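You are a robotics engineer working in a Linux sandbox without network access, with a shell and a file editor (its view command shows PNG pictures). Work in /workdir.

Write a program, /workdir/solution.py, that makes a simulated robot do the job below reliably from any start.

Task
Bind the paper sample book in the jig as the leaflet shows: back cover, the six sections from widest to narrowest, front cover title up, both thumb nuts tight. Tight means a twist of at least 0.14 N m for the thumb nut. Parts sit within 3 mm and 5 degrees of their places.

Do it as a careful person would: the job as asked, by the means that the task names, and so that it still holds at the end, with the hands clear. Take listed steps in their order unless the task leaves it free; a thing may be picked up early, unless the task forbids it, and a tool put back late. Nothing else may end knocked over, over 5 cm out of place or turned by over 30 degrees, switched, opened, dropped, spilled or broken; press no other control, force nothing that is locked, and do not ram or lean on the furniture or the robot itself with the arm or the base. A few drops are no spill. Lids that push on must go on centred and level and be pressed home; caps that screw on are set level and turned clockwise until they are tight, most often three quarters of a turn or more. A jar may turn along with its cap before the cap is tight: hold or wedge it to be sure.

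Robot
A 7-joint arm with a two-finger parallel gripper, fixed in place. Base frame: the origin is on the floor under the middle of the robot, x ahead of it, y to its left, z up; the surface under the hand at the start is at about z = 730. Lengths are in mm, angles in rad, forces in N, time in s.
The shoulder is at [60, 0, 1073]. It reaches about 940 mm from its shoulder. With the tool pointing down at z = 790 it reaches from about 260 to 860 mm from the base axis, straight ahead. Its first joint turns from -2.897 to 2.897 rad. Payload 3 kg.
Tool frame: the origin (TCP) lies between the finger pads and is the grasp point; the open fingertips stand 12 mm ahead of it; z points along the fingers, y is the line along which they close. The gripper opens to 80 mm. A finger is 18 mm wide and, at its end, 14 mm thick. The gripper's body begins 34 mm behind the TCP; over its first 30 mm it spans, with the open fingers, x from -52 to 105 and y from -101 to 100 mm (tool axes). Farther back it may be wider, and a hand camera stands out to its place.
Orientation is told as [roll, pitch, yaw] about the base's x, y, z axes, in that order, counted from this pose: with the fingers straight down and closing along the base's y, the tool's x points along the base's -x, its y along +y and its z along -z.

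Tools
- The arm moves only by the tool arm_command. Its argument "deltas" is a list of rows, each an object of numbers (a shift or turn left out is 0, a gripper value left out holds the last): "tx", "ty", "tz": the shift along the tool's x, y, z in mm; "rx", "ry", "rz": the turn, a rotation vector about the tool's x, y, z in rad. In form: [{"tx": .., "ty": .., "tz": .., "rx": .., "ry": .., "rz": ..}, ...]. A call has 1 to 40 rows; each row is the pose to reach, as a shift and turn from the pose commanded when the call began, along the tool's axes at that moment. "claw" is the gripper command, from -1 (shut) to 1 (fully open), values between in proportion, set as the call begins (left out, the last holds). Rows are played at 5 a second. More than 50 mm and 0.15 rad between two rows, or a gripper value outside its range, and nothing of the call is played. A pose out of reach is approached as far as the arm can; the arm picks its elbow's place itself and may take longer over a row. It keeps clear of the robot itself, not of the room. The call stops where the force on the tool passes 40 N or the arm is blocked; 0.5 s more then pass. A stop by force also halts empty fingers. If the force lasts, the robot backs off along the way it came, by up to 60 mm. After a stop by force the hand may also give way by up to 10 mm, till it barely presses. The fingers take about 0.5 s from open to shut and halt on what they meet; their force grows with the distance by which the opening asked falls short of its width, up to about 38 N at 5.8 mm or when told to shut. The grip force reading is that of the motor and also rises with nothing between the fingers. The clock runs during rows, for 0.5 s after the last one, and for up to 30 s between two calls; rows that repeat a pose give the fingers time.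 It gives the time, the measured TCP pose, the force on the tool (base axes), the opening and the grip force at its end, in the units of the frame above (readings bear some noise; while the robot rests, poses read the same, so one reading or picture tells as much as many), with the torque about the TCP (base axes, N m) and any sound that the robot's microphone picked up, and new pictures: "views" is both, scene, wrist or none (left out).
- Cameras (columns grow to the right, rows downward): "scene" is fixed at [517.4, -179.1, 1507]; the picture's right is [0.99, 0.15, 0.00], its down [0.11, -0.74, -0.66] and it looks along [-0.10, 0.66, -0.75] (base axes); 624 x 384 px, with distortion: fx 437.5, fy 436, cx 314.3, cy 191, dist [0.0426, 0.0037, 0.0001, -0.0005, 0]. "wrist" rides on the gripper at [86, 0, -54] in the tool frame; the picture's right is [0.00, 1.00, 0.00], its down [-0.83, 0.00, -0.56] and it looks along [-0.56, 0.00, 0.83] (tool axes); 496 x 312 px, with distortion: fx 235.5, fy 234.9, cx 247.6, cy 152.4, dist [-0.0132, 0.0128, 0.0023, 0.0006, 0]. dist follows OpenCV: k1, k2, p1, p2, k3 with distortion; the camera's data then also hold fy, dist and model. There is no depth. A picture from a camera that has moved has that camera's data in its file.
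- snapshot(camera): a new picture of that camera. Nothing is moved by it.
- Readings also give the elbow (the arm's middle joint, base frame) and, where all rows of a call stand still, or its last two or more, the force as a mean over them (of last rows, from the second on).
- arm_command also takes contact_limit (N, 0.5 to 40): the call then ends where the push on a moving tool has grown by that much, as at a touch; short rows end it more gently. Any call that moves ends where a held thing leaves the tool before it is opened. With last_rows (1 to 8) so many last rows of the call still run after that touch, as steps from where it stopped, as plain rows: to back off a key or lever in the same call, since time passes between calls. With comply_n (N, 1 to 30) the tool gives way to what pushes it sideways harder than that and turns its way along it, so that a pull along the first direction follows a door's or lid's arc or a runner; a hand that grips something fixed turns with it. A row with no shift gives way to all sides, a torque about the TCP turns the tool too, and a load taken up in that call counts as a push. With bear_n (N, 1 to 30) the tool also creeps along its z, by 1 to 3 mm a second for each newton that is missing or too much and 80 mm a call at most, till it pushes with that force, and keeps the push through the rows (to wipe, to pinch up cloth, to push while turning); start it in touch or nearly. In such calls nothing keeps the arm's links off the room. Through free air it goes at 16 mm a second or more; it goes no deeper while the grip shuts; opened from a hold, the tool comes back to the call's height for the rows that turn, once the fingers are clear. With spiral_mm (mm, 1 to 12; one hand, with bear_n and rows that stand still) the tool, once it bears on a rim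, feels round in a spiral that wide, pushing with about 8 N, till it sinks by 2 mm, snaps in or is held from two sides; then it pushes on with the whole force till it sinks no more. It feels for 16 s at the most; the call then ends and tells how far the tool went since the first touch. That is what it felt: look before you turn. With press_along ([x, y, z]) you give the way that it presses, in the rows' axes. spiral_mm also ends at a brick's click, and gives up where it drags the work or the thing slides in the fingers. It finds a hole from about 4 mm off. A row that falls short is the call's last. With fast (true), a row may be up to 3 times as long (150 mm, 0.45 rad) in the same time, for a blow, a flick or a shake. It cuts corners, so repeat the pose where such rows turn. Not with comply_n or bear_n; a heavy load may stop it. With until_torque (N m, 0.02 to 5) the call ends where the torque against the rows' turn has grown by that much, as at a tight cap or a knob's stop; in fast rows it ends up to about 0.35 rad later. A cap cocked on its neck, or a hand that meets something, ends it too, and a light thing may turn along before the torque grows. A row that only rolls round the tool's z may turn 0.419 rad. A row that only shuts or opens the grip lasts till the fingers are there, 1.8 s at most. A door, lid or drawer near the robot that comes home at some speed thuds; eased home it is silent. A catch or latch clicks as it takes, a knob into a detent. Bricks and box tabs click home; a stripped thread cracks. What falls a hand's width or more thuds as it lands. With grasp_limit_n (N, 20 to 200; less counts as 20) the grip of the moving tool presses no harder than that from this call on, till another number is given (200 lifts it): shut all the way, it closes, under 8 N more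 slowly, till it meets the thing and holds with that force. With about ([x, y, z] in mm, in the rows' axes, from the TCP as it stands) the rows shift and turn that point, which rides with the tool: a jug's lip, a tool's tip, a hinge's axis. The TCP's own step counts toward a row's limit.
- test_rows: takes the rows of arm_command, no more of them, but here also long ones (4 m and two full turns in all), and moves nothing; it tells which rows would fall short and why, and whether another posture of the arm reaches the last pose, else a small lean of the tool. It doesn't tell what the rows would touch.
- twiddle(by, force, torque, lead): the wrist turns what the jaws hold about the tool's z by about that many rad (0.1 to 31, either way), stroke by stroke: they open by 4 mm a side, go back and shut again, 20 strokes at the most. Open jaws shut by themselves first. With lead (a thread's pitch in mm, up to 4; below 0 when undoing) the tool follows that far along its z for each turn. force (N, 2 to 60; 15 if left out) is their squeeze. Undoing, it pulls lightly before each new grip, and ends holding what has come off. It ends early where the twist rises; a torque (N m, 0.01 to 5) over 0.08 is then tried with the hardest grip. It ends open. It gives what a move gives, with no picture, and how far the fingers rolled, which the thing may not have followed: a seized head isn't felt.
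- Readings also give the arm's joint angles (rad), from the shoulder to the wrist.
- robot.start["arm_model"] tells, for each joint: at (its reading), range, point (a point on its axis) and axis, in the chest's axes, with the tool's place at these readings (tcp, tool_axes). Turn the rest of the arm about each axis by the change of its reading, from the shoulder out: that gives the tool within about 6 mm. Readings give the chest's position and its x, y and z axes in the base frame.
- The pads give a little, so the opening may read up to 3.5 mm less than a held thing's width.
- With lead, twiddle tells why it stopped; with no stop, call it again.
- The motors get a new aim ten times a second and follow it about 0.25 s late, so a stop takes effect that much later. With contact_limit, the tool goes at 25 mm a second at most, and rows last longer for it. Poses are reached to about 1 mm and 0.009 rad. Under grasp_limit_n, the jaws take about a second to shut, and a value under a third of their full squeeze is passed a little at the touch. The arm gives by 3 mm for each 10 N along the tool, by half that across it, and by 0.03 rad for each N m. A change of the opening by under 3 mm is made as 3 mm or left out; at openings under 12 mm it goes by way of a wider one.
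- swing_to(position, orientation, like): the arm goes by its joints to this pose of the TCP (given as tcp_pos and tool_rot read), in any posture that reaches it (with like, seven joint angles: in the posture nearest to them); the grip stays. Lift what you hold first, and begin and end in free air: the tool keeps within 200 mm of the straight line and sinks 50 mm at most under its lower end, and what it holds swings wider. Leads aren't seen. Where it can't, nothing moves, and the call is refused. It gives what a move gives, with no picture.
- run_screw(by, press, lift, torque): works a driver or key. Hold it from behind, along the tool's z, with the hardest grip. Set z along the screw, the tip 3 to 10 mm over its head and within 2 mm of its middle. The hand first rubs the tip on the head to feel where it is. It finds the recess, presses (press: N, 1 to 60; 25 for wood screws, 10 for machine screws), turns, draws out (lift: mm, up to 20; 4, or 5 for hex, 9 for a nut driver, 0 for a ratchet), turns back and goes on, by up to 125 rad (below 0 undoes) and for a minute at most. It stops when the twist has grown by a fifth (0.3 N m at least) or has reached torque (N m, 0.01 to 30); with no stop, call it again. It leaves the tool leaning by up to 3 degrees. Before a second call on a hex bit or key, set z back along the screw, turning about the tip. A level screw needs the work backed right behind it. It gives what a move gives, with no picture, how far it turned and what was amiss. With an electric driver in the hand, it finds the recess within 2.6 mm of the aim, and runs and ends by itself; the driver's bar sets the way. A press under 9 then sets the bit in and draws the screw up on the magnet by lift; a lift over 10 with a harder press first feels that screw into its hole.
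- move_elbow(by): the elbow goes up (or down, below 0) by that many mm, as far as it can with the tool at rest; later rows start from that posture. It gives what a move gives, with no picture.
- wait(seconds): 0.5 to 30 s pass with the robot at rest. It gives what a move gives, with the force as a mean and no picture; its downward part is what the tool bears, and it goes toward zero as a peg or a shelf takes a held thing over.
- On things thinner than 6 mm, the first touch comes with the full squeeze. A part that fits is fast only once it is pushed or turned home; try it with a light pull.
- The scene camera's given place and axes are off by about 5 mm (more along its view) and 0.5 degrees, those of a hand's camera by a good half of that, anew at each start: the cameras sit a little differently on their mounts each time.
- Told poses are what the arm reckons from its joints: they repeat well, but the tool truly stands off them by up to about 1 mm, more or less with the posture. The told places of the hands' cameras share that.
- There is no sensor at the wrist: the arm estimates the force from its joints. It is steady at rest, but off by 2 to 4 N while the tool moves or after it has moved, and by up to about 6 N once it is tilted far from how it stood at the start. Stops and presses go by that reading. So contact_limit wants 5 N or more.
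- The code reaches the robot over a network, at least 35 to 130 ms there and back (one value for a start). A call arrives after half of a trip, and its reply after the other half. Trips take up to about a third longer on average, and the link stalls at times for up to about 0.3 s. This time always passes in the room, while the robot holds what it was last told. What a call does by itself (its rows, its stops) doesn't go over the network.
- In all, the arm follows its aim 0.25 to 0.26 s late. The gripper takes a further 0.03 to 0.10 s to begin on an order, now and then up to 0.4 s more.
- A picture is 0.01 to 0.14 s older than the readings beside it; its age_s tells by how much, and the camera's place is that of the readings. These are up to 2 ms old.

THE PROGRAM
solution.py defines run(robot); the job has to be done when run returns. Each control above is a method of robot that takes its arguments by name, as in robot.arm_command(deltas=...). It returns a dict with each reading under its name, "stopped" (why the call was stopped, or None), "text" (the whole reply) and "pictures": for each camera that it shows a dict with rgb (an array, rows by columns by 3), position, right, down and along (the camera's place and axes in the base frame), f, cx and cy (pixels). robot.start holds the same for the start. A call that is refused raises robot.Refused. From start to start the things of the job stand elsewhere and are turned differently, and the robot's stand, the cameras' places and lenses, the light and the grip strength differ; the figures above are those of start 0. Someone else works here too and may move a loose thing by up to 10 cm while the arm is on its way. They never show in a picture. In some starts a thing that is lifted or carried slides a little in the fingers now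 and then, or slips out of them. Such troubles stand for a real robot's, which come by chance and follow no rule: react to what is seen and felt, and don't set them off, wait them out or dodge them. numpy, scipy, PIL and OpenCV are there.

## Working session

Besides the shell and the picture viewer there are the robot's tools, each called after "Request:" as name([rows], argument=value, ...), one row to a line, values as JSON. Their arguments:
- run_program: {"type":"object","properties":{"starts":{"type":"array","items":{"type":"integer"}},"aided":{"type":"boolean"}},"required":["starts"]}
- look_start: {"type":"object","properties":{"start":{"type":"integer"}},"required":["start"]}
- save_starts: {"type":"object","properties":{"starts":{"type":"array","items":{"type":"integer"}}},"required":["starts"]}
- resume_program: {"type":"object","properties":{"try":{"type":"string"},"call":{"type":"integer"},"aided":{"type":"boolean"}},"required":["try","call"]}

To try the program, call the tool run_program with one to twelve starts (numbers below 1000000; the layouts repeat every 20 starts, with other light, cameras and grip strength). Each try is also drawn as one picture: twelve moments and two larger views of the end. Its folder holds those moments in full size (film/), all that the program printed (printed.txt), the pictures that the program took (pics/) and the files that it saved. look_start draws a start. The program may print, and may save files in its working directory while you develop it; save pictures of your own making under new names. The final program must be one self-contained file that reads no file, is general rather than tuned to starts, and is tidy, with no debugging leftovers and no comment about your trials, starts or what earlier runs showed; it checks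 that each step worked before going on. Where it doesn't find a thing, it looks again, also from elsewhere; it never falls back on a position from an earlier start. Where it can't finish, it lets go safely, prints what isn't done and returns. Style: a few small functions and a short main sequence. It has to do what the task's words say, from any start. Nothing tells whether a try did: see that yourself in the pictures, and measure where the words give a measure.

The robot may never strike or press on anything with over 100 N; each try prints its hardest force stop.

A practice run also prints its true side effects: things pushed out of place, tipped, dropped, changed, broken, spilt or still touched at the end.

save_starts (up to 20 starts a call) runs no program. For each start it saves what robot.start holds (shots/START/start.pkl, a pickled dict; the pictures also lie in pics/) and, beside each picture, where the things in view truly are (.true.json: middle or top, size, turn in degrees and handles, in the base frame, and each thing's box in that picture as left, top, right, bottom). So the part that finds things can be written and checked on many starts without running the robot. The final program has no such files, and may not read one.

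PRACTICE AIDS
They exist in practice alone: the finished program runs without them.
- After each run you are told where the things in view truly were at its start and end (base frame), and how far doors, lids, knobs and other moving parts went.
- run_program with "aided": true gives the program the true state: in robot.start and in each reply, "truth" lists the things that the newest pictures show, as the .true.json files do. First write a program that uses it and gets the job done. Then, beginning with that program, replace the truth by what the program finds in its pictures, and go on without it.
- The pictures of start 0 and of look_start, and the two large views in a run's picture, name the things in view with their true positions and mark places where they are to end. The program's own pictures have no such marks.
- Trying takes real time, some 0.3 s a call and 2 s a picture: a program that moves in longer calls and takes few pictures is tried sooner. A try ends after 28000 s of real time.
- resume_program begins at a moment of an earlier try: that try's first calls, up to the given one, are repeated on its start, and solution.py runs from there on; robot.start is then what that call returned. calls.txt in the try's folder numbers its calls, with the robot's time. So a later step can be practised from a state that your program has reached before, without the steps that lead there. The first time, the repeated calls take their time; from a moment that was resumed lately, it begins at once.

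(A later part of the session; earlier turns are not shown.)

```bash
cd /workdir && sed -n 1,420p solution.py
```

```text
"""Binds the paper sample book: back cover, six sections, front cover, two thumb nuts.

Parts are found by colour and then measured by fitting their outlines to wrist pictures.
Poses are 4 x 4 frames with z up. A part's origin is the middle of its underside, and its y points to the spine.
"""
from contextlib import suppress
from dataclasses import dataclass

import cv2
import numpy as np
from numpy.linalg import inv, norm
from scipy.ndimage import gaussian_filter1d, label
from scipy.spatial.transform import Rotation

TABLE, BOARD_TOP, JIG_FLOOR, RAIL_TOP = 730.0, 739.0, 744.0, 749.0
POST_X, POST_Y, POST_TIP = 40.0, 20.0, 53.0
BOOK_HEIGHT = 44.0
SPINE_TO_HOLE = 9.0
LEAFLET_LEAN = 0.49

SHOULDER = np.array([60.0, 0.0, 0.0])
REACH = 786.0  # from the shoulder's axis, with the hand upright
EASY_REACH = 560.0  # leaves the hand free to lean
TRAVEL_Z = 830.0  # held parts pass over the posts
CAMERA = np.array([-86.2, 0.0, 54.2])  # in the hand's frame
FINGERTIP = 12.5
FINGER_ROOM = 27.0
LEANS = -0.42, 0.85  # how far the hand can lean either way, close to a surface
TORQUE = 0.2
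TRIES = 12

# how far a guessed pose may be off, along and about its own axes
LYING = [2.5, 2.5, 0.6, 0.003, 0.003, 0.03]
TUMBLED = [4.0, 4.0, 8.0, 0.15, 0.08, 0.04]
ROLLED = [4.0, 4.0, 8.0, 0.001, 0.001, 0.25]
UNCALIBRATED = [3.0, 3.0, 5.0, 0.01, 0.01, 0.03]
STANDING = [1.2, 1.2, 0.2, 0.001, 0.001, 0.01]
SEATED = [1.2, 1.2, 1.0, 0.01, 0.01, 0.01]
IN_HAND = [3.0, 1.0, 1.5, 0.01, 0.05, 0.015]
NUT_IN_HAND = [3.0, 0.5, 0.1, 0.003, 0.02, 0.001]
CAMERA_SEAT = [3.0, 3.0, 6.0, 0.006, 0.006, 0.006]

# hue, half its range, least and most saturation, least and most brightness
COLOURS = {
    "blue": (206, 14, 0.42, 2, 0.2, 2),
    "green": (114, 28, 0.33, 2, 0.1, 2),
    "yellow": (56, 15, 0.46, 2, 0.15, 2),
    "orange": (27, 15, 0.6, 2, 0.2, 2),
    "pink": (308, 46, 0.22, 0.62, 0.25, 2),
    "red": (2, 12, 0.56, 2, 0.15, 2),
    "navy": (225, 24, 0.18, 0.58, -1, 0.6),
    "brass": (43, 18, 0.56, 2, 0.12, 2),
}
# where the leaflet shows each colour: across from its middle, and up from its foot
LEAFLET_PRINTS = {"blue": (53, 235), "green": (151, 235), "yellow": (-148, 150), "orange": (-47, 150),
                  "pink": (53, 151), "red": (154, 152), "navy": (-48, 224)}


class Setback(Exception):
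    """A step went wrong and may be tried again."""


class Unfinished(Exception):
    """The job can't go on."""


# Geometry

def pose(x=0.0, y=0.0, z=0.0, yaw=0.0):
    c, s = np.cos(yaw), np.sin(yaw)
    return np.array([[c, -s, 0, x], [s, c, 0, y], [0, 0, 1, z], [0, 0, 0, 1.0]])


def nudge(step):
    """The motion given by a shift and a rotation vector."""
    motion = pose(*step[:3])
    motion[:3, :3] = cv2.Rodrigues(np.array(step[3:], float))[0]
    return motion


def step_to(start, end):
    motion = inv(start) @ end
    return np.r_[motion[:3, 3], Rotation.from_matrix(motion[:3, :3]).as_rotvec()]


def pitch(angle):
    return nudge([0, 0, 0, 0, angle, 0])


def roll(angle):
    return nudge([0, 0, 0, angle, 0, 0])


def up(frame, height):
    return pose(z=height) @ frame


def carry(frame, points):
    return points @ frame[:3, :3].T + frame[:3, 3]


def wrap(angle):
    return (angle + np.pi) % (2 * np.pi) - np.pi


def ways_round(count):
    return np.arange(count) * 2 * np.pi / count


def heading(frame):
    return np.arctan2(-frame[0, 1], frame[1, 1])


def levelled(frame, z):
    return pose(*frame[:2, 3], z, heading(frame))


def tilt(frame):
    return norm(frame[:2, 2])


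def polar(frame):
    """Distance and bearing from the shoulder's axis."""
    x, y, _ = frame[:3, 3] - SHOULDER
    return np.hypot(x, y), np.arctan2(y, x)


def facing(radius, bearing, z):
    return pose(*SHOULDER[:2], z, bearing) @ pose(radius)


def twist(hand):
    """How far the last joint is from the middle of its range."""
    return wrap(heading(hand) - polar(hand)[1] - np.pi / 4)


def box(x0, x1, y0, y1, z0, z1):
    return np.array([(x, y, z) for x in (x0, x1) for y in (y0, y1) for z in (z0, z1)], float)


def patch(half_x, half_y, cell=1):
    x, y = np.meshgrid(np.arange(-half_x, half_x + cell / 2, cell), np.arange(-half_y, half_y + cell / 2, cell))
    return np.dstack([x, y, np.zeros_like(x)])


def lathe(x, y, *rings, sides=24):
    a = ways_round(sides)
    return np.vstack([np.c_[x + r * np.cos(a), y + r * np.sin(a), np.full(sides, z)] for r, z in rings])


# The things

@dataclass(eq=False)
class Feature:
    """Convex solids whose joint outline shows in pictures; a hole has the colour on its outside."""
    solids: list
    colour: str
    hole: bool = False
    weight: float = 1.0


@dataclass(eq=False)
class Part:
    name: str
    colour: str
    length: float
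    width: float
    height: float
    features: list
    tips: float = 0.0  # the height of the fingertips that hold it
    turns: int = 1  # how many ways round a guess at its pose has to be tried
    upward: tuple = (0, 0, 1)  # where its proper top side faces

    @property
    def least_span(self):
        return min(self.length, self.width)

    @property
    def body(self):
        return box(-self.length / 2, self.length / 2, -self.width / 2, self.width / 2, 0, self.height)

    @property
    def top(self):
        """Points all over the top face."""
        x, y = np.meshgrid(*[np.linspace(-size / 2, size / 2, int(size / 8) + 2) for size in (self.length, self.width)])
        return np.c_[x.ravel(), y.ravel(), np.full(x.size, 0 if self is JIG else self.height)]


def plate(name, colour, length, width, height):
    holes = [lathe(x, width / 2 - SPINE_TO_HOLE, (3.65, height)) for x in (-POST_X, POST_X)]
    part = Part(name, colour, length, width, height, [], tips=1 - height / 2, turns=2)
    part.features = [Feature([part.body], colour), Feature(holes, colour, True, 2)]
    return part


def posts(above, places=((-POST_X, POST_Y), (POST_X, POST_Y))):
    rods = [lathe(x, y, (3, above), (3, POST_TIP - 1.2), (2, POST_TIP), sides=12) for x, y in places]
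    return Part("posts", "brass", 6, 6, POST_TIP, [Feature(rods, "brass")])


def fallen_nut(angle, tips):
    """A nut that has tipped over by an angle, with its origin under the middle of its rim."""
    lying = pitch(-angle) @ pose(z=-8.2)
    rim, foot = lathe(0, 0, (9.7, 3.5), (9.7, 13)), lathe(0, 0, (6, 0), (6, 3.5))
    lying = up(lying, -carry(lying, np.vstack([rim, foot]))[:, 2].min())
    features = [Feature([carry(lying, rim), carry(lying, foot)], "brass")]
    if abs(np.cos(angle)) > 0.5:
        bore = lathe(0, 0, (3.2, 13) if np.cos(angle) > 0 else (3.7, 0))
        features.append(Feature([carry(lying, bore)], "brass", True))
    length, _, height = np.ptp(np.vstack(features[0].solids), axis=0)
    return Part("thumb nut", "brass", length, 20, height, features, tips, 8 if np.sin(angle) > 0.5 else 1, lying[:3, 2])


BACK = plate("back cover", "navy", 134, 58, 4)
BACK.features[1] = posts(BACK.height).features[0]
FRONT = plate("front cover", "navy", 134, 32, 4)
FRONT.features.append(Feature([box(-28.5, 28.5, -11.4, 11.4, 4, 4)], "navy", True))
SECTIONS = [plate(f"{colour} section", colour, 130, 56 - 4 * i, 6)
            for i, colour in enumerate(("blue", "green", "yellow", "orange", "pink", "red"))]
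LAYERS = [BACK, *SECTIONS, FRONT]
NUT = Part("thumb nut", "brass", 20, 20, 13, tips=2.5, features=[
    Feature([lathe(0, 0, (9.7, 2.5), (9.7, 13))], "brass"), Feature([lathe(0, 0, (3.2, 13))], "brass", True)])
NUT_TILTED, NUT_ON_SIDE, NUT_OVER = fallen_nut(0.72, 2.5), fallen_nut(np.pi / 2, 3.0), fallen_nut(np.pi, 0.8)
NUTS = [NUT, NUT_TILTED, NUT_ON_SIDE, NUT_OVER]
JIG = Part("jig", "dark", 170, 94, 4.5, [Feature(
    [bar * (sx, sy, 1) for sx in (1, -1) for sy in (1, -1)
     for bar in (box(35.3, 74.55, 29.7, 36.4, 0.5, 4.5), box(67.8, 74.55, 12.25, 36.4, 0.5, 4.5))], "dark")])


def place_of(part):
    """A layer's pose in the book."""
    level = sum(layer.height for layer in LAYERS[:LAYERS.index(part)])
    return pose(0, (BACK.width - part.width) / 2, level)


def board_under(layer, jig):
    """Points on the rails that a layer lies on, and on that stretch of their board, which is wider towards the jig."""
    wider = np.copysign(20, (inv(layer) @ jig)[0, 3])
    tops = [patch(95, 40, 5) + (wider, 0, BOARD_TOP - RAIL_TOP), *(patch(4, 40, 4) + (x, 0, 0) for x in (-52, 52))]
    return carry(levelled(layer, RAIL_TOP), np.vstack([top.reshape(-1, 3) for top in tops]))


def on_leaflet(across, upward):
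    return across, upward * np.sin(LEAFLET_LEAN), upward * np.cos(LEAFLET_LEAN)


# Seeing

def first(match):
    return match[0]


def ramp(value, soft):
    return np.clip(0.5 + value / soft, 0, 1)


def sample(image, pixels, how=cv2.INTER_LINEAR):
    pixels = pixels.astype(np.float32)
    return cv2.remap(image, pixels[..., 0], pixels[..., 1], how)


class View:
    """A picture with its camera's frame; `hidden` lists solids that block the sight."""

    def __init__(self, picture, mount=np.eye(4), hidden=()):
        self.picture, self.mount, self.hidden = picture, mount, list(hidden)
        self.rgb = picture["rgb"].astype(np.float32)
        self.grain = np.median(norm(self.rgb - cv2.GaussianBlur(self.rgb, (0, 0), 1), axis=2)[::3, ::3])
        self.told = pose(*picture["position"])
        self.told[:3, :3] = np.array([picture[k] for k in ("right", "down", "along")]).T
        self.frame = self.told @ mount
        self.free = np.zeros(self.rgb.shape[:2], np.float32)
        self.free[3:-3, 3:-3] = 1
        for solid in hidden:
            cv2.fillConvexPoly(self.free, cv2.convexHull(self.project(solid).astype(np.int32)), 0)
        self.maps = {}

    def without(self, solids):
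        return View(self.picture, self.mount, self.hidden + list(solids))

    def project(self, points, frame=None):
        frame, lens = self.frame if frame is None else frame, self.picture
        local = (points - frame[:3, 3]) @ frame[:3, :3]
        x, y = np.moveaxis(np.clip(local[..., :2] / np.maximum(local[..., 2:], 1), -30, 30), -1, 0)
        k1, k2, p1, p2, k3 = lens.get("dist", np.zeros(5))
        r2 = np.minimum(x * x + y * y, 2)
        gain = 1 + r2 * (k1 + r2 * (k2 + r2 * k3))
        bent = np.stack([x * gain + 2 * p1 * x * y + p2 * (r2 + 2 * x * x),
                         y * gain + 2 * p2 * x * y + p1 * (r2 + 2 * y * y)], -1)
        return bent * (lens["f"], lens.get("fy", lens["f"])) + (lens["cx"], lens["cy"])

    def likeness(self, colour):
        """How well each pixel matches a colour, from 0 to 1."""
        if colour not in self.maps:
            smooth = cv2.GaussianBlur(self.rgb, (0, 0), 1.0 if colour == "navy" else 0.5)
            hue, sat, val = cv2.split(cv2.cvtColor(smooth / 255, cv2.COLOR_RGB2HSV))
            sat += 0.6 * np.maximum(val - 0.6, 0)  # highlights are washed out
            if colour == "dark":
                like = ramp(0.6 - val / (cv2.dilate(val, np.ones((15, 15))) + 0.02), 0.4)
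            else:
                middle, span, s0, s1, v0, v1 = COLOURS[colour]
                like = (ramp(span - abs((hue - middle + 180) % 360 - 180), 8) * ramp(sat - s0, 0.16)
                        * ramp(s1 - sat, 0.16) * ramp(val - v0, 0.1) * ramp(v1 - val, 0.1))
            self.maps[colour] = like
        return self.maps[colour]


def find_leaflet(view, ahead):
    """Matches the leaflet's coloured prints near the frame `ahead`. Returns a score and the middle of its foot."""
    blurred = {c: cv2.GaussianBlur(view.likeness(c) * view.free, (0, 0), 2) for c in LEAFLET_PRINTS}
    best = 0.0, ahead
    for reach, cell, swing in ((300, 8, 0.8), (16, 2, 0.06)):
        middle, grid = best[1], patch(reach, reach, cell)
        for yaw in np.linspace(-swing, swing, 33):
            frame = middle @ pose(yaw=yaw)
            score = np.mean([sample(blurred[c], view.project(carry(frame, grid + on_leaflet(u + k, h - k / 4))))
                             for c, (u, h) in LEAFLET_PRINTS.items() for k in (-20, 0, 20)], 0)
            i = np.unravel_index(score.argmax(), score.shape)
            best = max(best, (score[i], frame @ pose(*grid[i])), key=first)
    return best


def template(part, yaw, cell):
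    """Weights that reward the part's colour on its top face and punish it round about."""
    reach = int((np.hypot(part.length, part.width) / 2 + 10) / cell)
    u, v = np.meshgrid(*[np.arange(-reach, reach + 1) * cell] * 2)
    x, y = abs(u * np.cos(yaw) + v * np.sin(yaw)), abs(v * np.cos(yaw) - u * np.sin(yaw))
    beyond = np.maximum(x - part.length / 2, y - part.width / 2)
    if part is NUT:
        beyond = np.hypot(x, y) - part.width / 2
    inside, around = beyond < 0, (beyond > 2) & (beyond < 10)
    if part is FRONT:
        title = (x < 28) & (y < 11)
        inside, around = inside & ~title, around | title
    if part is JIG:
        inside = (x > 35) & (x < 74) & (y > 12) & (y < 36.5) & ((x > 67.5) | (y > 29.5))
        around = (beyond < -3) & ~inside
    return (inside / inside.sum() - around / around.sum()).astype(np.float32)


def has_colours(view, part, where):
    """Whether a layer shows its colour at an end and in the middle, where only the front cover has a label."""
    spots = [view.project(carry(where, patch(8, 8) + (x, 0, part.height))) for x in (0, -54, 54)]
    middle, *ends = [sample(view.likeness(part.colour), pixels).mean() > 0.45 for pixels in spots]
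    return any(ends) and middle != (part is FRONT)


def candidates(views, part, middle, reach, z, count):
    """The best matches of a part lying flat at height z, within `reach` of `middle`: (score, pose)."""
    cell = 1.5 if part is NUT else 2.5
    steps = np.arange(-reach - part.length / 2 - 12, reach + part.length / 2 + 12, cell)
    x, y = np.meshgrid(middle[0, 3] + steps, middle[1, 3] + steps)
    plane = np.dstack([x, y, np.full_like(x, z + part.height)])
    like = sum(sample(view.likeness(part.colour) * view.free, view.project(plane)) for view in views)
    like /= np.maximum(sum(sample(view.free, view.project(plane)) for view in views), 1)
    yaws = [0.0] if part is NUT else np.linspace(0, np.pi, 45, endpoint=False)
    scores = np.array([cv2.filter2D(like, -1, template(part, yaw, cell), borderType=cv2.BORDER_CONSTANT)
                       for yaw in yaws])
    best = np.where(np.hypot(x - middle[0, 3], y - middle[1, 3]) <= reach, scores.max(0), -1)
    found = []
    while len(found) < count and best.max() > 0.2:
        i = np.unravel_index(best.argmax(), best.shape)
        found.append((best[i], pose(x[i], y[i], z, yaws[scores[:, i[0], i[1]].argmax()])))
        best[np.hypot(x - x[i], y - y[i]) < part.length / 2 + 5] = -1
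    return found


def carved(views, part, middle, reach):
    """Guesses at the pose of a layer at any slope, from the space that three or more views all show in its colour."""
    grid = np.array([carry(levelled(middle, z), patch(reach, reach, 3)) for z in TABLE + np.arange(0, 90, 3)])
    pixels = [view.project(np.vstack(grid)) for view in views]
    seen = sum(sample(view.free, at) for view, at in zip(views, pixels))
    shown = sum(sample(view.free * view.likeness(part.colour), at) for view, at in zip(views, pixels))
    blobs, _ = label(((shown > 0.85 * seen) & (seen > 2.5)).reshape(grid.shape[:3]))
    guesses = []
    for points in (grid[blobs == i] for i in np.argsort(np.bincount(blobs.ravel()))[::-1][1:3]):
        if len(points) > 150:
            along, _, normal = np.linalg.svd(points - points.mean(0), full_matrices=False)[2]
            normal = np.copysign(1, normal[2]) * normal
            guess = pose(*points.mean(0) - normal * part.height / 2)
            guess[:3, :3] = np.c_[along, np.cross(normal, along), normal]
            guesses.append(guess)
    return guesses


def outline(view, part, where):
    """Points on the visible outline (part's frame), their normals in the picture and their features."""
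    points, normals, owners = [], [], []
    for index, feature in enumerate(part.features):
        corners = [view.project(carry(where, solid)).astype(np.float32) for solid in feature.solids]
        hulls = [cv2.convexHull(c, returnPoints=False)[:, 0] for c in corners]
        filled = np.zeros_like(view.free)
        for pixels, hull in zip(corners, hulls):
            cv2.fillConvexPoly(filled, np.round(pixels[hull] * 16).astype(np.int32), 1, shift=4)
        for solid, pixels, hull in zip(feature.solids, corners, hulls):
            for a, b in zip(hull, np.roll(hull, -1)):
                run = pixels[b] - pixels[a]
                size = max(float(np.hypot(*run)), 1e-3)
                count = int(np.clip(size / 3.5, 1, 150))
                along = (np.arange(count)[:, None] + 0.5) / count
                on_edge = solid[a] + along * (solid[b] - solid[a])
                normal = np.array([run[1], -run[0]]) / size
                spots = view.project(carry(where, on_edge))[None]
                seen = (sample(view.free, spots) > 0.99) & (sample(filled, spots + 2.5 * normal) < 0.5)
                points += list(on_edge[seen[0]])
                normals += [-normal if feature.hole else normal] * seen.sum()
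                owners += [index] * seen.sum()
    return np.reshape(points, (-1, 3)), np.reshape(normals, (-1, 2)), np.array(owners, int)


def edge_profiles(view, part, pixels, normals, owners, offsets):
    """Along each normal: the size of the colour step, and how much it looks like the part's edge."""
    spots = pixels[:, None] + offsets[:, None] * normals[:, None]
    sideways = (normals[:, ::-1] * (1, -1))[:, None]
    colours = np.mean([sample(view.rgb, spots + k * sideways, cv2.INTER_CUBIC) for k in (-0.8, 0, 0.8)], 0)
    step = norm(gaussian_filter1d(colours, 2.5, axis=1, order=1), axis=2) * 4
    clear = np.maximum(step - 0.8 * view.grain, 0)
    trust = clear / (clear + 1 + 0.04 * colours.max(2))
    for index, feature in enumerate(part.features):
        own = owners == index
```

```bash
cd /workdir && sed -n 420,860p solution.py
```

```text
        own = owners == index
        if own.any():
            inner = sample(view.likeness(feature.colour), spots[own] - 2 * normals[own, None])
            outer = sample(view.likeness(feature.colour), spots[own] + 2 * normals[own, None])
            trust[own] *= (0.3 + 0.7 * inner) * (1 - 0.4 * outer)
    return step, trust


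class Evidence:
    """What one view shows along the outline of a part at a supposed pose."""

    def __init__(self, view, part, where, reach):
        points, normals, self.owners = outline(view, part, where)
        self.pixels = view.project(carry(where, points))
        self.offsets = np.arange(-reach - 2, reach + 2.01, 0.25)
        self.weights = np.array([feature.weight for feature in part.features])[self.owners]
        sizes = [0.1] * 3 + [0.001] * 3
        tiny = [nudge(step) for step in np.diag(sizes)]
        moved = [view.project(carry(where @ t, points)) for t in tiny]
        moved += [view.project(carry(where, points), view.frame @ t) for t in tiny]
        self.slopes = ((np.array(moved) - self.pixels) * normals).sum(2).T / (sizes * 2)
        self.step = self.trust = np.zeros((0, len(self.offsets)))
        if len(points):
            self.step, self.trust = edge_profiles(view, part, self.pixels, normals, self.owners, self.offsets)
        self.trust[:, 1:-1] *= (self.step[:, 1:-1] >= self.step[:, :-2]) & (self.step[:, 1:-1] > self.step[:, 2:])
        self.trust[:, abs(self.offsets) > reach] = 0

    def agreement(self, trials, blur):
        """For each trial motion of the part, the edge strength that its outline would lie on."""
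        strength = gaussian_filter1d(self.trust, 4 * blur, axis=1) * 10 * blur
        cells = np.clip((trials @ self.slopes[:, :6].T - self.offsets[0]) * 4 + 0.5, 0, len(self.offsets) - 1)
        return strength[np.arange(len(strength)), cells.astype(int)] @ self.weights

    def nearest(self, spread):
        """The offset of the most likely edge on each normal, and the trust in it."""
        i = np.clip((self.trust * np.exp(-0.5 * (self.offsets / spread) ** 2)).argmax(1), 1, len(self.offsets) - 2)
        rows = np.arange(len(i))
        a, b, c = (self.step[rows, i + k] for k in (-1, 0, 1))
        fine = np.clip(0.5 * (a - c) / np.minimum(a - 2 * b + c, -1e-6), -0.5, 0.5)
        return self.offsets[i] + 0.25 * fine, self.trust[rows, i]


def coarse_fit(part, where, views, slack):
    """Tries many poses within the slack and returns the one whose outline lies best on edges."""
    evidence = [Evidence(view, part, where, 16) for view in views]
    noise = np.random.default_rng(0).normal(size=(2500, 6)) * slack
    noise[0] = 0
    best = np.zeros(6)
    for spread, blur in ((1, 1.6), (0.4, 1.0), (0.15, 0.7)):
        trials = best + spread * noise
        merit = sum(e.agreement(trials, blur) for e in evidence)
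        best = trials[(merit - 1.5 * ((trials / slack) ** 2).sum(1)).argmax()]
    return best


def fit(part, guess, views, slack, mount_slack=None):
    """Fits a part's outline to the views. Returns its pose and the share of each feature that agrees.

    `slack` is how far the guess may be off along and about its own axes. With `mount_slack`
    the camera's seat on the hand is fitted too, and the views are corrected.
    """
    slack = np.array(slack, float)
    spare = len(part.features)
    prior = 1 / np.r_[slack, [1e-6] * 6 if mount_slack is None else mount_slack, [0.3] * spare] ** 2
    state = np.r_[coarse_fit(part, guess, views, slack), np.zeros(6 + spare)]
    seats = [view.frame for view in views]
    for spread in (2.0, 1.3, 1.0, 0.8) if mount_slack is None else (8, 6, 4, 3, 2, 1.3, 1.0, 0.8):
        evidence = [Evidence(view, part, guess @ nudge(state[:6]), np.ceil(2 * spread)) for view in views]
        owners = np.concatenate([e.owners for e in evidence])
        offsets, trust = np.concatenate([e.nearest(spread) for e in evidence], 1)
        slopes = np.c_[np.vstack([e.slopes for e in evidence]), np.eye(spare)[owners]]
        weights = trust * np.concatenate([e.weights for e in evidence])
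        change, misses = np.zeros_like(state), offsets - state[12:][owners]
        for _ in range(6):
            w = 2 * weights / (1 + ((misses - slopes @ change) / (0.5 * spread)) ** 2)
            change = np.linalg.solve(slopes.T * w @ slopes + np.diag(prior), slopes.T @ (w * misses) - prior * state)
        state += change
        for view, seat in zip(views, seats):
            view.frame = seat @ nudge(state[6:12])
    agrees = (abs(misses - slopes @ change) < 0.8) & (trust > 0.2)
    support = [agrees[owners == i].sum() / max((owners == i).sum(), 12) for i in range(spare)]
    return guess @ nudge(state[:6]), np.array(support)


def best_fit(views, part, guesses, slacks):
    """The score and the pose of the best of the guesses once fitted; None unless the views bear it out."""
    best = 0.72 if part is JIG else 0.55, None
    for guess in guesses[:4]:
        for turn in ways_round(part.turns):
            where = guess @ pose(yaw=turn)
            for slack in slacks:
                where, support = fit(part, where, views, slack)
            best = max(best, (support.prod() ** (1 / len(support)), where), key=first)
        if best[0] > 0.85:
            break
    return best


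def recognise(views, part, middle, reach, levels, slacks=(LYING,)):
    """A score and the pose of a part near `middle`, at about one of the levels, or None."""
    found = [match for z in levels for match in candidates(views, NUT if part in NUTS else part, middle, reach, z, 2)]
    guesses = [guess for _, guess in sorted(found, key=first, reverse=True)
               if part not in LAYERS or any(has_colours(view, part, guess) for view in views)]
    return best_fit(views, part, guesses, slacks)


def identify(views, part, middle, reach):
    """How the views show a part near `middle`, lying flat or else tumbled: a score, its pose or None, and its shape."""
    if part is JIG:
        return *recognise(views, part, middle, reach, [JIG_FLOOR], [UNCALIBRATED] * 2), part
    levels = [BOARD_TOP, TABLE] if part is NUT else [RAIL_TOP, BOARD_TOP, TABLE]
    options = [(*recognise(views, part, middle, reach, levels), part)]
    if options[0][0] < (0.9 if part is NUT else 0.8):
        levels = TABLE + np.arange(0 if part is NUT else 5, 70, 12)
        tumbled = [recognise(views, part, middle, reach, levels, [TUMBLED] * 2)]
        if part is NUT:
            options += [(*recognise(views, shape, middle, reach, levels, [ROLLED]), shape) for shape in NUTS]
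        else:
            tumbled.append(best_fit(views, part, carved(views, part, middle, reach + 50), [TUMBLED] * 2))
        options += [(score - 0.08, where, part) for score, where in tumbled]
    return max(options, key=lambda option: (option[1] is not None, option[0]))


def confirm(part, guess, views, slack):
    """The pose of a part that should be at about `guess`."""
    where, support = fit(part, guess, views, slack)
    if support.min() < 0.3 or support.mean() < 0.5:
        raise Setback(f"the {part.name} can't be seen where it should be")
    return where


# Moving

def path(start, goal, step):
    """Poses along a straight line; the hand turns the way that its last joint allows."""
    turn = twist(goal) - twist(start) + wrap(polar(goal)[1] - polar(start)[1])
    begin, end = (step_to(pose(), frame @ pose(yaw=-heading(frame))) for frame in (start, goal))
    change = end - begin
    count = int(max(norm(change[:3]) / step, (abs(turn) + norm(change[3:])) / 0.13)) + 1
    return [nudge(begin + change * t) @ pose(yaw=heading(start) + turn * t) for t in np.arange(1, count + 1) / count]


def wound_back(place, z):
    """The upright hand over a place, with room in its last joint for a long clockwise stroke."""
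    return facing(*polar(place), z) @ pose(yaw=np.pi / 4 + 1.4)


def misfit(frame, goal):
    """The larger of the sideways errors at two points as far apart as the posts."""
    error = step_to(frame, goal)
    return np.hypot(error[0], abs(error[1]) + POST_X * abs(error[5]))


class Arm:
    """Moves the hand, whose frame has z up and x pointing from the camera to the fingers."""
    TO_TOOL = np.array([-1, 1, -1, -1, 1, -1])

    def __init__(self, robot):
        self.robot = robot
        self.mount = self.aim = pose()
        self.tint = 1.0
        self.held = self.grip = None
        self.last_seen = {}
        self.read(robot.start, 1)
        self.skew = (robot.start["pictures"]["wrist"]["position"] - carry(self.hand, CAMERA)) * (1, 1, 0)

    @property
    def load(self):
        """The pose of the held part."""
        return self.hand @ self.grip

    def read(self, reply, trust):
        """Takes in a reply, and draws the pose thought to be commanded towards the measured one."""
        self.hand = pose(*reply["tcp_pos"])
        self.hand[:3, :3] = Rotation.from_euler("xyz", reply["tool_rot"]).as_matrix()
        self.opening = reply["gripper_width"]
        self.sag = abs(carry(inv(facing(*polar(self.hand), 0)), np.array(reply["elbow"]))[1])
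        self.aim = self.aim @ nudge(step_to(self.aim, self.hand) * (1 if reply["stopped"] else trust))
        if self.held:
            self.last_seen[self.held.name] = self.load
            if self.opening < self.held.least_span - 5:
                lost, self.held = self.held, None
                raise Setback(f"the {lost.name} slipped out of the fingers")
        return reply["stopped"]

    def play(self, frames, trust=0.6, **options):
        rows = [dict(zip(("tx", "ty", "tz", "rx", "ry", "rz"), (step_to(self.aim, frame) * self.TO_TOOL).tolist()))
                for frame in frames]
        try:
            reply = self.robot.arm_command(deltas=rows, **options)
        except self.robot.Refused as refusal:
            raise Setback(refusal) from refusal
        self.aim = frames[-1]
        return self.read(reply, trust)

    def move(self, goal, step=40.0, **options):
        """Goes straight to the goal. Returns why it was stopped, if it was."""
        for _ in range(3):
            frames = path(self.aim, goal, step)
            stopped = self.play(frames[:40], **options)
            if stopped or len(frames) <= 40:
                break
        return stopped

    def settle(self, goal, tolerance=2.0, step=40.0):
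        """Goes to the goal through free air and corrects what is left over."""
        for _ in range(4):
            if self.move(goal, step):
                raise Setback("the hand was stopped on its way")
            if misfit(self.hand, goal) < tolerance and abs(self.hand[2, 3] - goal[2, 3]) < 1 + tolerance:
                return
        if norm(step_to(self.hand, goal)[:3]) > 5:
            raise Setback("a place is out of reach")

    def travel(self, goal, tolerance=3.0):
        """Goes up, across and down, and keeps the elbow from sagging sideways."""
        if self.aim[2, 3] < TRAVEL_Z - 8:
            self.move(up(self.aim, TRAVEL_Z - self.aim[2, 3]), 20)
        if self.sag > 70:
            self.read(self.robot.move_elbow(by=300), 0.6)
        if goal[2, 3] < TRAVEL_Z - 8:
            self.settle(up(goal, TRAVEL_Z - goal[2, 3]), 5)
        self.settle(goal, tolerance)

    def lower(self, depth, step=0.8, axis=np.array([0, 0, 1])):
        """Goes down the axis until the hand meets something. Returns how much of the depth is left."""
        bottom = self.hand[:3, 3] @ axis - depth
        for _ in range(5):
            stopped = self.move(pose(*-depth * axis) @ self.aim, step, contact_limit=6)
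            before, depth = depth, self.hand[:3, 3] @ axis - bottom
            if not stopped or depth > before - 0.7:
                break
        return depth

    def feel_in(self):
        """Feels round for the opening that the held part has missed, and pushes it in."""
        self.play([self.aim] * 2, 1, bear_n=6, spiral_mm=2.5)

    def open(self, width, rise=0.0):
        self.held = None
        if abs(self.opening - width) > 1:
            self.play([up(self.aim, rise)] * 2, claw=float(np.clip(width / 40 - 1, -1, 1)))

    def shut(self, force):
        self.play([self.aim] * 2, claw=-1.0, grasp_limit_n=force)

    def close_on(self, part, where):
        self.shut(25)
        if not part.least_span - 4 < self.opening < part.width + 2:
            raise Setback(f"the fingers missed the {part.name}")
        self.held, self.grip = part, inv(self.hand) @ where
        self.grip[1, 3] = 0

    def nip_up(self, hand):
        """Gives a nut a last slow stroke with a firm grip, which slips once the nut is home."""
        self.settle(wound_back(hand, hand[2, 3]), 0.7)
        self.shut(36)
        self.play([self.aim @ pose(yaw=-0.07 * row) for row in range(1, 31)], 1)
        self.open(NUT.width + 12)

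    def look(self):
        """A wrist view, taken once the arm has come to rest."""
        self.read(self.robot.wait(seconds=0.5), 0)
        gap = self.opening / 2
        finger = np.vstack([box(-10, 10, gap - 1.5, gap + 15, -13, 12), box(-12, 12, gap + 6, gap + 27, 30, 36)])
        picture = self.robot.snapshot(camera="wrist")["pictures"]["wrist"]
        picture = {**picture, "rgb": picture["rgb"] / self.tint, "position": picture["position"] - self.skew}
        return View(picture, self.mount, [carry(self.hand, finger * (1, side, 1)) for side in (1, -1)])

    def look_twice(self, hand, apart):
        """Two views from either side of a pose of the open hand, which together tell heights."""
        views = []
        for side in sorted((apart / 2, -apart / 2), key=lambda y: abs(y - (inv(hand) @ self.aim)[1, 3])):
            self.travel(hand @ pose(y=side), 6)
            self.open(80)
            views.append(self.look())
        return views


# The job

def grasp_pose(part, where, along=0.0, turn=0.0, lean=0.0):
    """The hand across a part, with the fingertips just under a plate or just over what a nut lies on."""
    return where @ pose(along, 0, part.tips + 9 * abs(np.sin(lean)), np.pi + turn) @ pitch(lean) @ pose(z=FINGERTIP)


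def righting(nut, grip):
    """How far up a held nut's top can be turned by leaning the hand, and that lean."""
    return max(((pitch(lean) @ grip)[2, :3] @ nut.upward, lean) for lean in np.linspace(*LEANS, 9))


def on_rails(where):
    return abs(where[2, 3] - RAIL_TOP) + 50 * tilt(where) < 3


def near(frame, others, distance):
    return any(norm(frame[:2, 3] - other[:2, 3]) < distance for other in others)


def covers(part, where, points):
    """Which of the points lie over or under a part."""
    return (abs(carry(inv(where), points)[:, :2]) < (part.length / 2, part.width / 2)).all(1)


def extent(part, where, rails):
    """From where to where a layer reaches along the y of the rails."""
    along = carry(inv(rails) @ where, part.body)[:, 1]
    return np.array([along.min(), along.max()])


def shunts(part, shift, row):
    """How far each layer of a row of extents has to give way, for one of them to shift and have finger room."""
    plan, middle = {part: shift}, row[part].mean()
    for side in (1, -1):
        edge = side * (middle + shift) + part.width / 2 + FINGER_ROOM
        for other in sorted(row, key=lambda other: side * row[other].mean()):
            if side * (row[other].mean() - middle) > 0:
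                push = max(0, edge - min(side * row[other]))
                plan[other], edge = side * push, max(side * row[other]) + push + 5
    return {layer: push for layer, push in reversed(plan.items()) if abs(push) > 2}


class Bench:
    """Knows where things are, and takes them."""
    HAND = [box(-31, 31, -101, 101, 34, 64), box(-62, 52, -55, 55, 50, 80), box(-105, -62, -28, 28, 34, 80)]
    # rounds of overviews: their swings round the shoulder, their dip, and how many of their matches to visit
    SEARCH = [((), 0, 2), ((0,), 0.1, 3), ((0.3, -0.3), 0.3, 4), ((-0.15, 0.15), -0.25, 4), ((0.7, -0.7), 0.1, 4),
              ((-0.4, 0, 0.4), 0.1, 8)]

    def __init__(self, arm):
        self.arm = arm
        eye = View(arm.robot.start["pictures"]["scene"]).frame
        self.middle = pose(*eye[:3, 3] + eye[:3, 2] * (TABLE - eye[2, 3]) / eye[2, 2])
        self.overviews = []
        self.leaflet, self.leaflet_score = None, 0.35
        self.last_seen = arm.last_seen
        self.loose = [*LAYERS, NUT]
        self.fastened = []  # poses of the nuts that are to stay on their posts
        self.slots = {}  # where on the rails each layer was first seen
        self.standing = {}  # points on the jig with the book, and on the board under each layer
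        self.rest = None  # a free place on the rails to set a part down
        self.blocked = []  # hand poses at which a grasp has failed
        self.chance = np.random.default_rng(0)

    def note(self, part, where):
        self.last_seen[part.name] = where
        if part in LAYERS and on_rails(where) and part not in self.slots:
            self.slots[part] = levelled(where, RAIL_TOP)
            self.standing[part] = board_under(where, self.middle)

    def overview(self, swings, dip):
        """Looks over the table from high up, more steeply with a larger dip, and notes where the leaflet stands."""
        radius, bearing = polar(self.middle)
        self.overviews = []
        for swing in swings:
            self.arm.travel(facing(np.clip(radius - 170, 350, 560), bearing + swing, TABLE + 280) @ pitch(dip), 10)
            self.arm.open(80)
            self.overviews.append(self.arm.look())
            score, foot = find_leaflet(self.overviews[-1], facing(radius + 180, bearing, TABLE) @ pose(yaw=-np.pi / 2))
            if score > self.leaflet_score:
                self.leaflet, self.leaflet_score = foot, score

    def allows(self, hand):
        """Whether the hand can be there without stretching the arm, folding the wrist or touching the leaflet."""
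        if self.leaflet is not None:
            x, y, z = carry(inv(self.leaflet) @ hand, np.vstack(self.HAND)).T
            if x.min() < 230 and x.max() > -230 and (y - z * np.tan(LEAFLET_LEAN)).max() > -15:
                return False
        wrist = polar(hand @ pose(z=200))[0]
        return 200 + 2.3 * (polar(hand)[0] - wrist) <= wrist <= REACH

    def fits(self, hand, opening, part):
        """Whether the hand, at a part, keeps clear of the table and of all else that is known."""
        others = [carry(self.last_seen[other.name], other.top) for other in self.loose
                  if other.name != part.name and other.name in self.last_seen]
        table = patch(110, 110, 5).reshape(-1, 3) + (*hand[:2, 3], TABLE)
        points = carry(inv(hand), np.vstack([*self.standing.values(), table, *others]))
        fingers = [box(-11, 11, opening / 2 - 1, opening / 2 + 15, 3.5 - FINGERTIP, 34) * (1, s, 1) for s in (1, -1)]
        touches = [((points > solid.min(0)) & (points < solid.max(0) + (0, 0, 99))).all(1).any()
                   for solid in self.HAND + fingers]
        return self.allows(hand) and abs(twist(hand)) < 2.6 and not any(touches)

    def hints(self, part, z):
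        """Places where the part may be: where it was, then what overviews from several sides show."""
        if part.name in self.last_seen:
            yield self.last_seen[part.name]
        for swings, dip, count in self.SEARCH:
            if swings:
                self.overview(swings, dip)
            found = [match for view in self.overviews for match in candidates([view], part, self.middle, 520, z, 6)]
            yield from [where for _, where in sorted(found, key=first, reverse=True) if 280 < polar(where)[0] < 930
                        and (self.leaflet is None or (inv(self.leaflet) @ where)[1, 3] < 0)][:count]
            if count == 3:
                yield self.middle

    def look_at(self, spot):
        radius, bearing = polar(spot)
        return self.arm.look_twice(facing(min(radius - 60, 760), bearing, TABLE + 160), 80)

    def look_around(self, spot, heights=(TRAVEL_Z,)):
        """Views of a spot from all four sides, as far as there is room."""
        views = []
        for yaw in (-np.pi / 2, 0, np.pi / 2, np.pi):
            for hand in filter(self.allows, [facing(*polar(spot), z) @ pose(yaw=yaw) @ pose(10) for z in heights]):
                self.arm.travel(hand, 5)
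                views.append(self.arm.look())
        return views

    def find(self, part, hidden=()):
        """Searches for a part. Returns its shape as it lies, its pose and the views that show it."""
        visited = []
        for hint in self.hints(part, {JIG: JIG_FLOOR, NUT: BOARD_TOP}.get(part, RAIL_TOP)):
            if near(hint, visited[-4:], 40):
                continue
            visited.append(hint)
            reach = 130 if self.leaflet is None else np.clip(-(inv(self.leaflet) @ hint)[1, 3], 40, 130)
            views = [view.without(hidden) for view in self.look_at(hint)]
            score, where, shape = identify(views, part, hint, reach)
            enough = 0.9 if part is NUT else 0.68
            doubtful = where is None or shape is not part or tilt(where) > 0.03 or score < enough
            if doubtful and part is not JIG:
                views += [view.without(hidden) for view in self.look_around(hint if where is None else where)]
                score, where, shape = identify(views, part, hint, reach)
            if where is not None and self.credible(part, score, where, views):
                self.note(part, where)
                return shape, where, views
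        raise Unfinished(f"the {part.name} can't be found")

    def credible(self, part, score, where, views):
        """Whether a match is neither a fastened nut nor rather another layer of a like colour."""
        if part is NUT:
            return score > 0.72 and not near(where, self.fastened, 16)
        rivals = [other for other in self.loose if other not in (part, NUT) and part is not JIG]
        return all(recognise(views, other, where, 6, [where[2, 3]])[0] <= score + 0.08 for other in rivals)

    def note_neighbours(self, part, where, views):
        for other in self.loose:
            if other is not part:
                score, there = recognise(views, other, where, 170, [BOARD_TOP if other is NUT else RAIL_TOP])
                if score > 0.6 and self.credible(other, score, there, views):
                    self.note(other, there)
```

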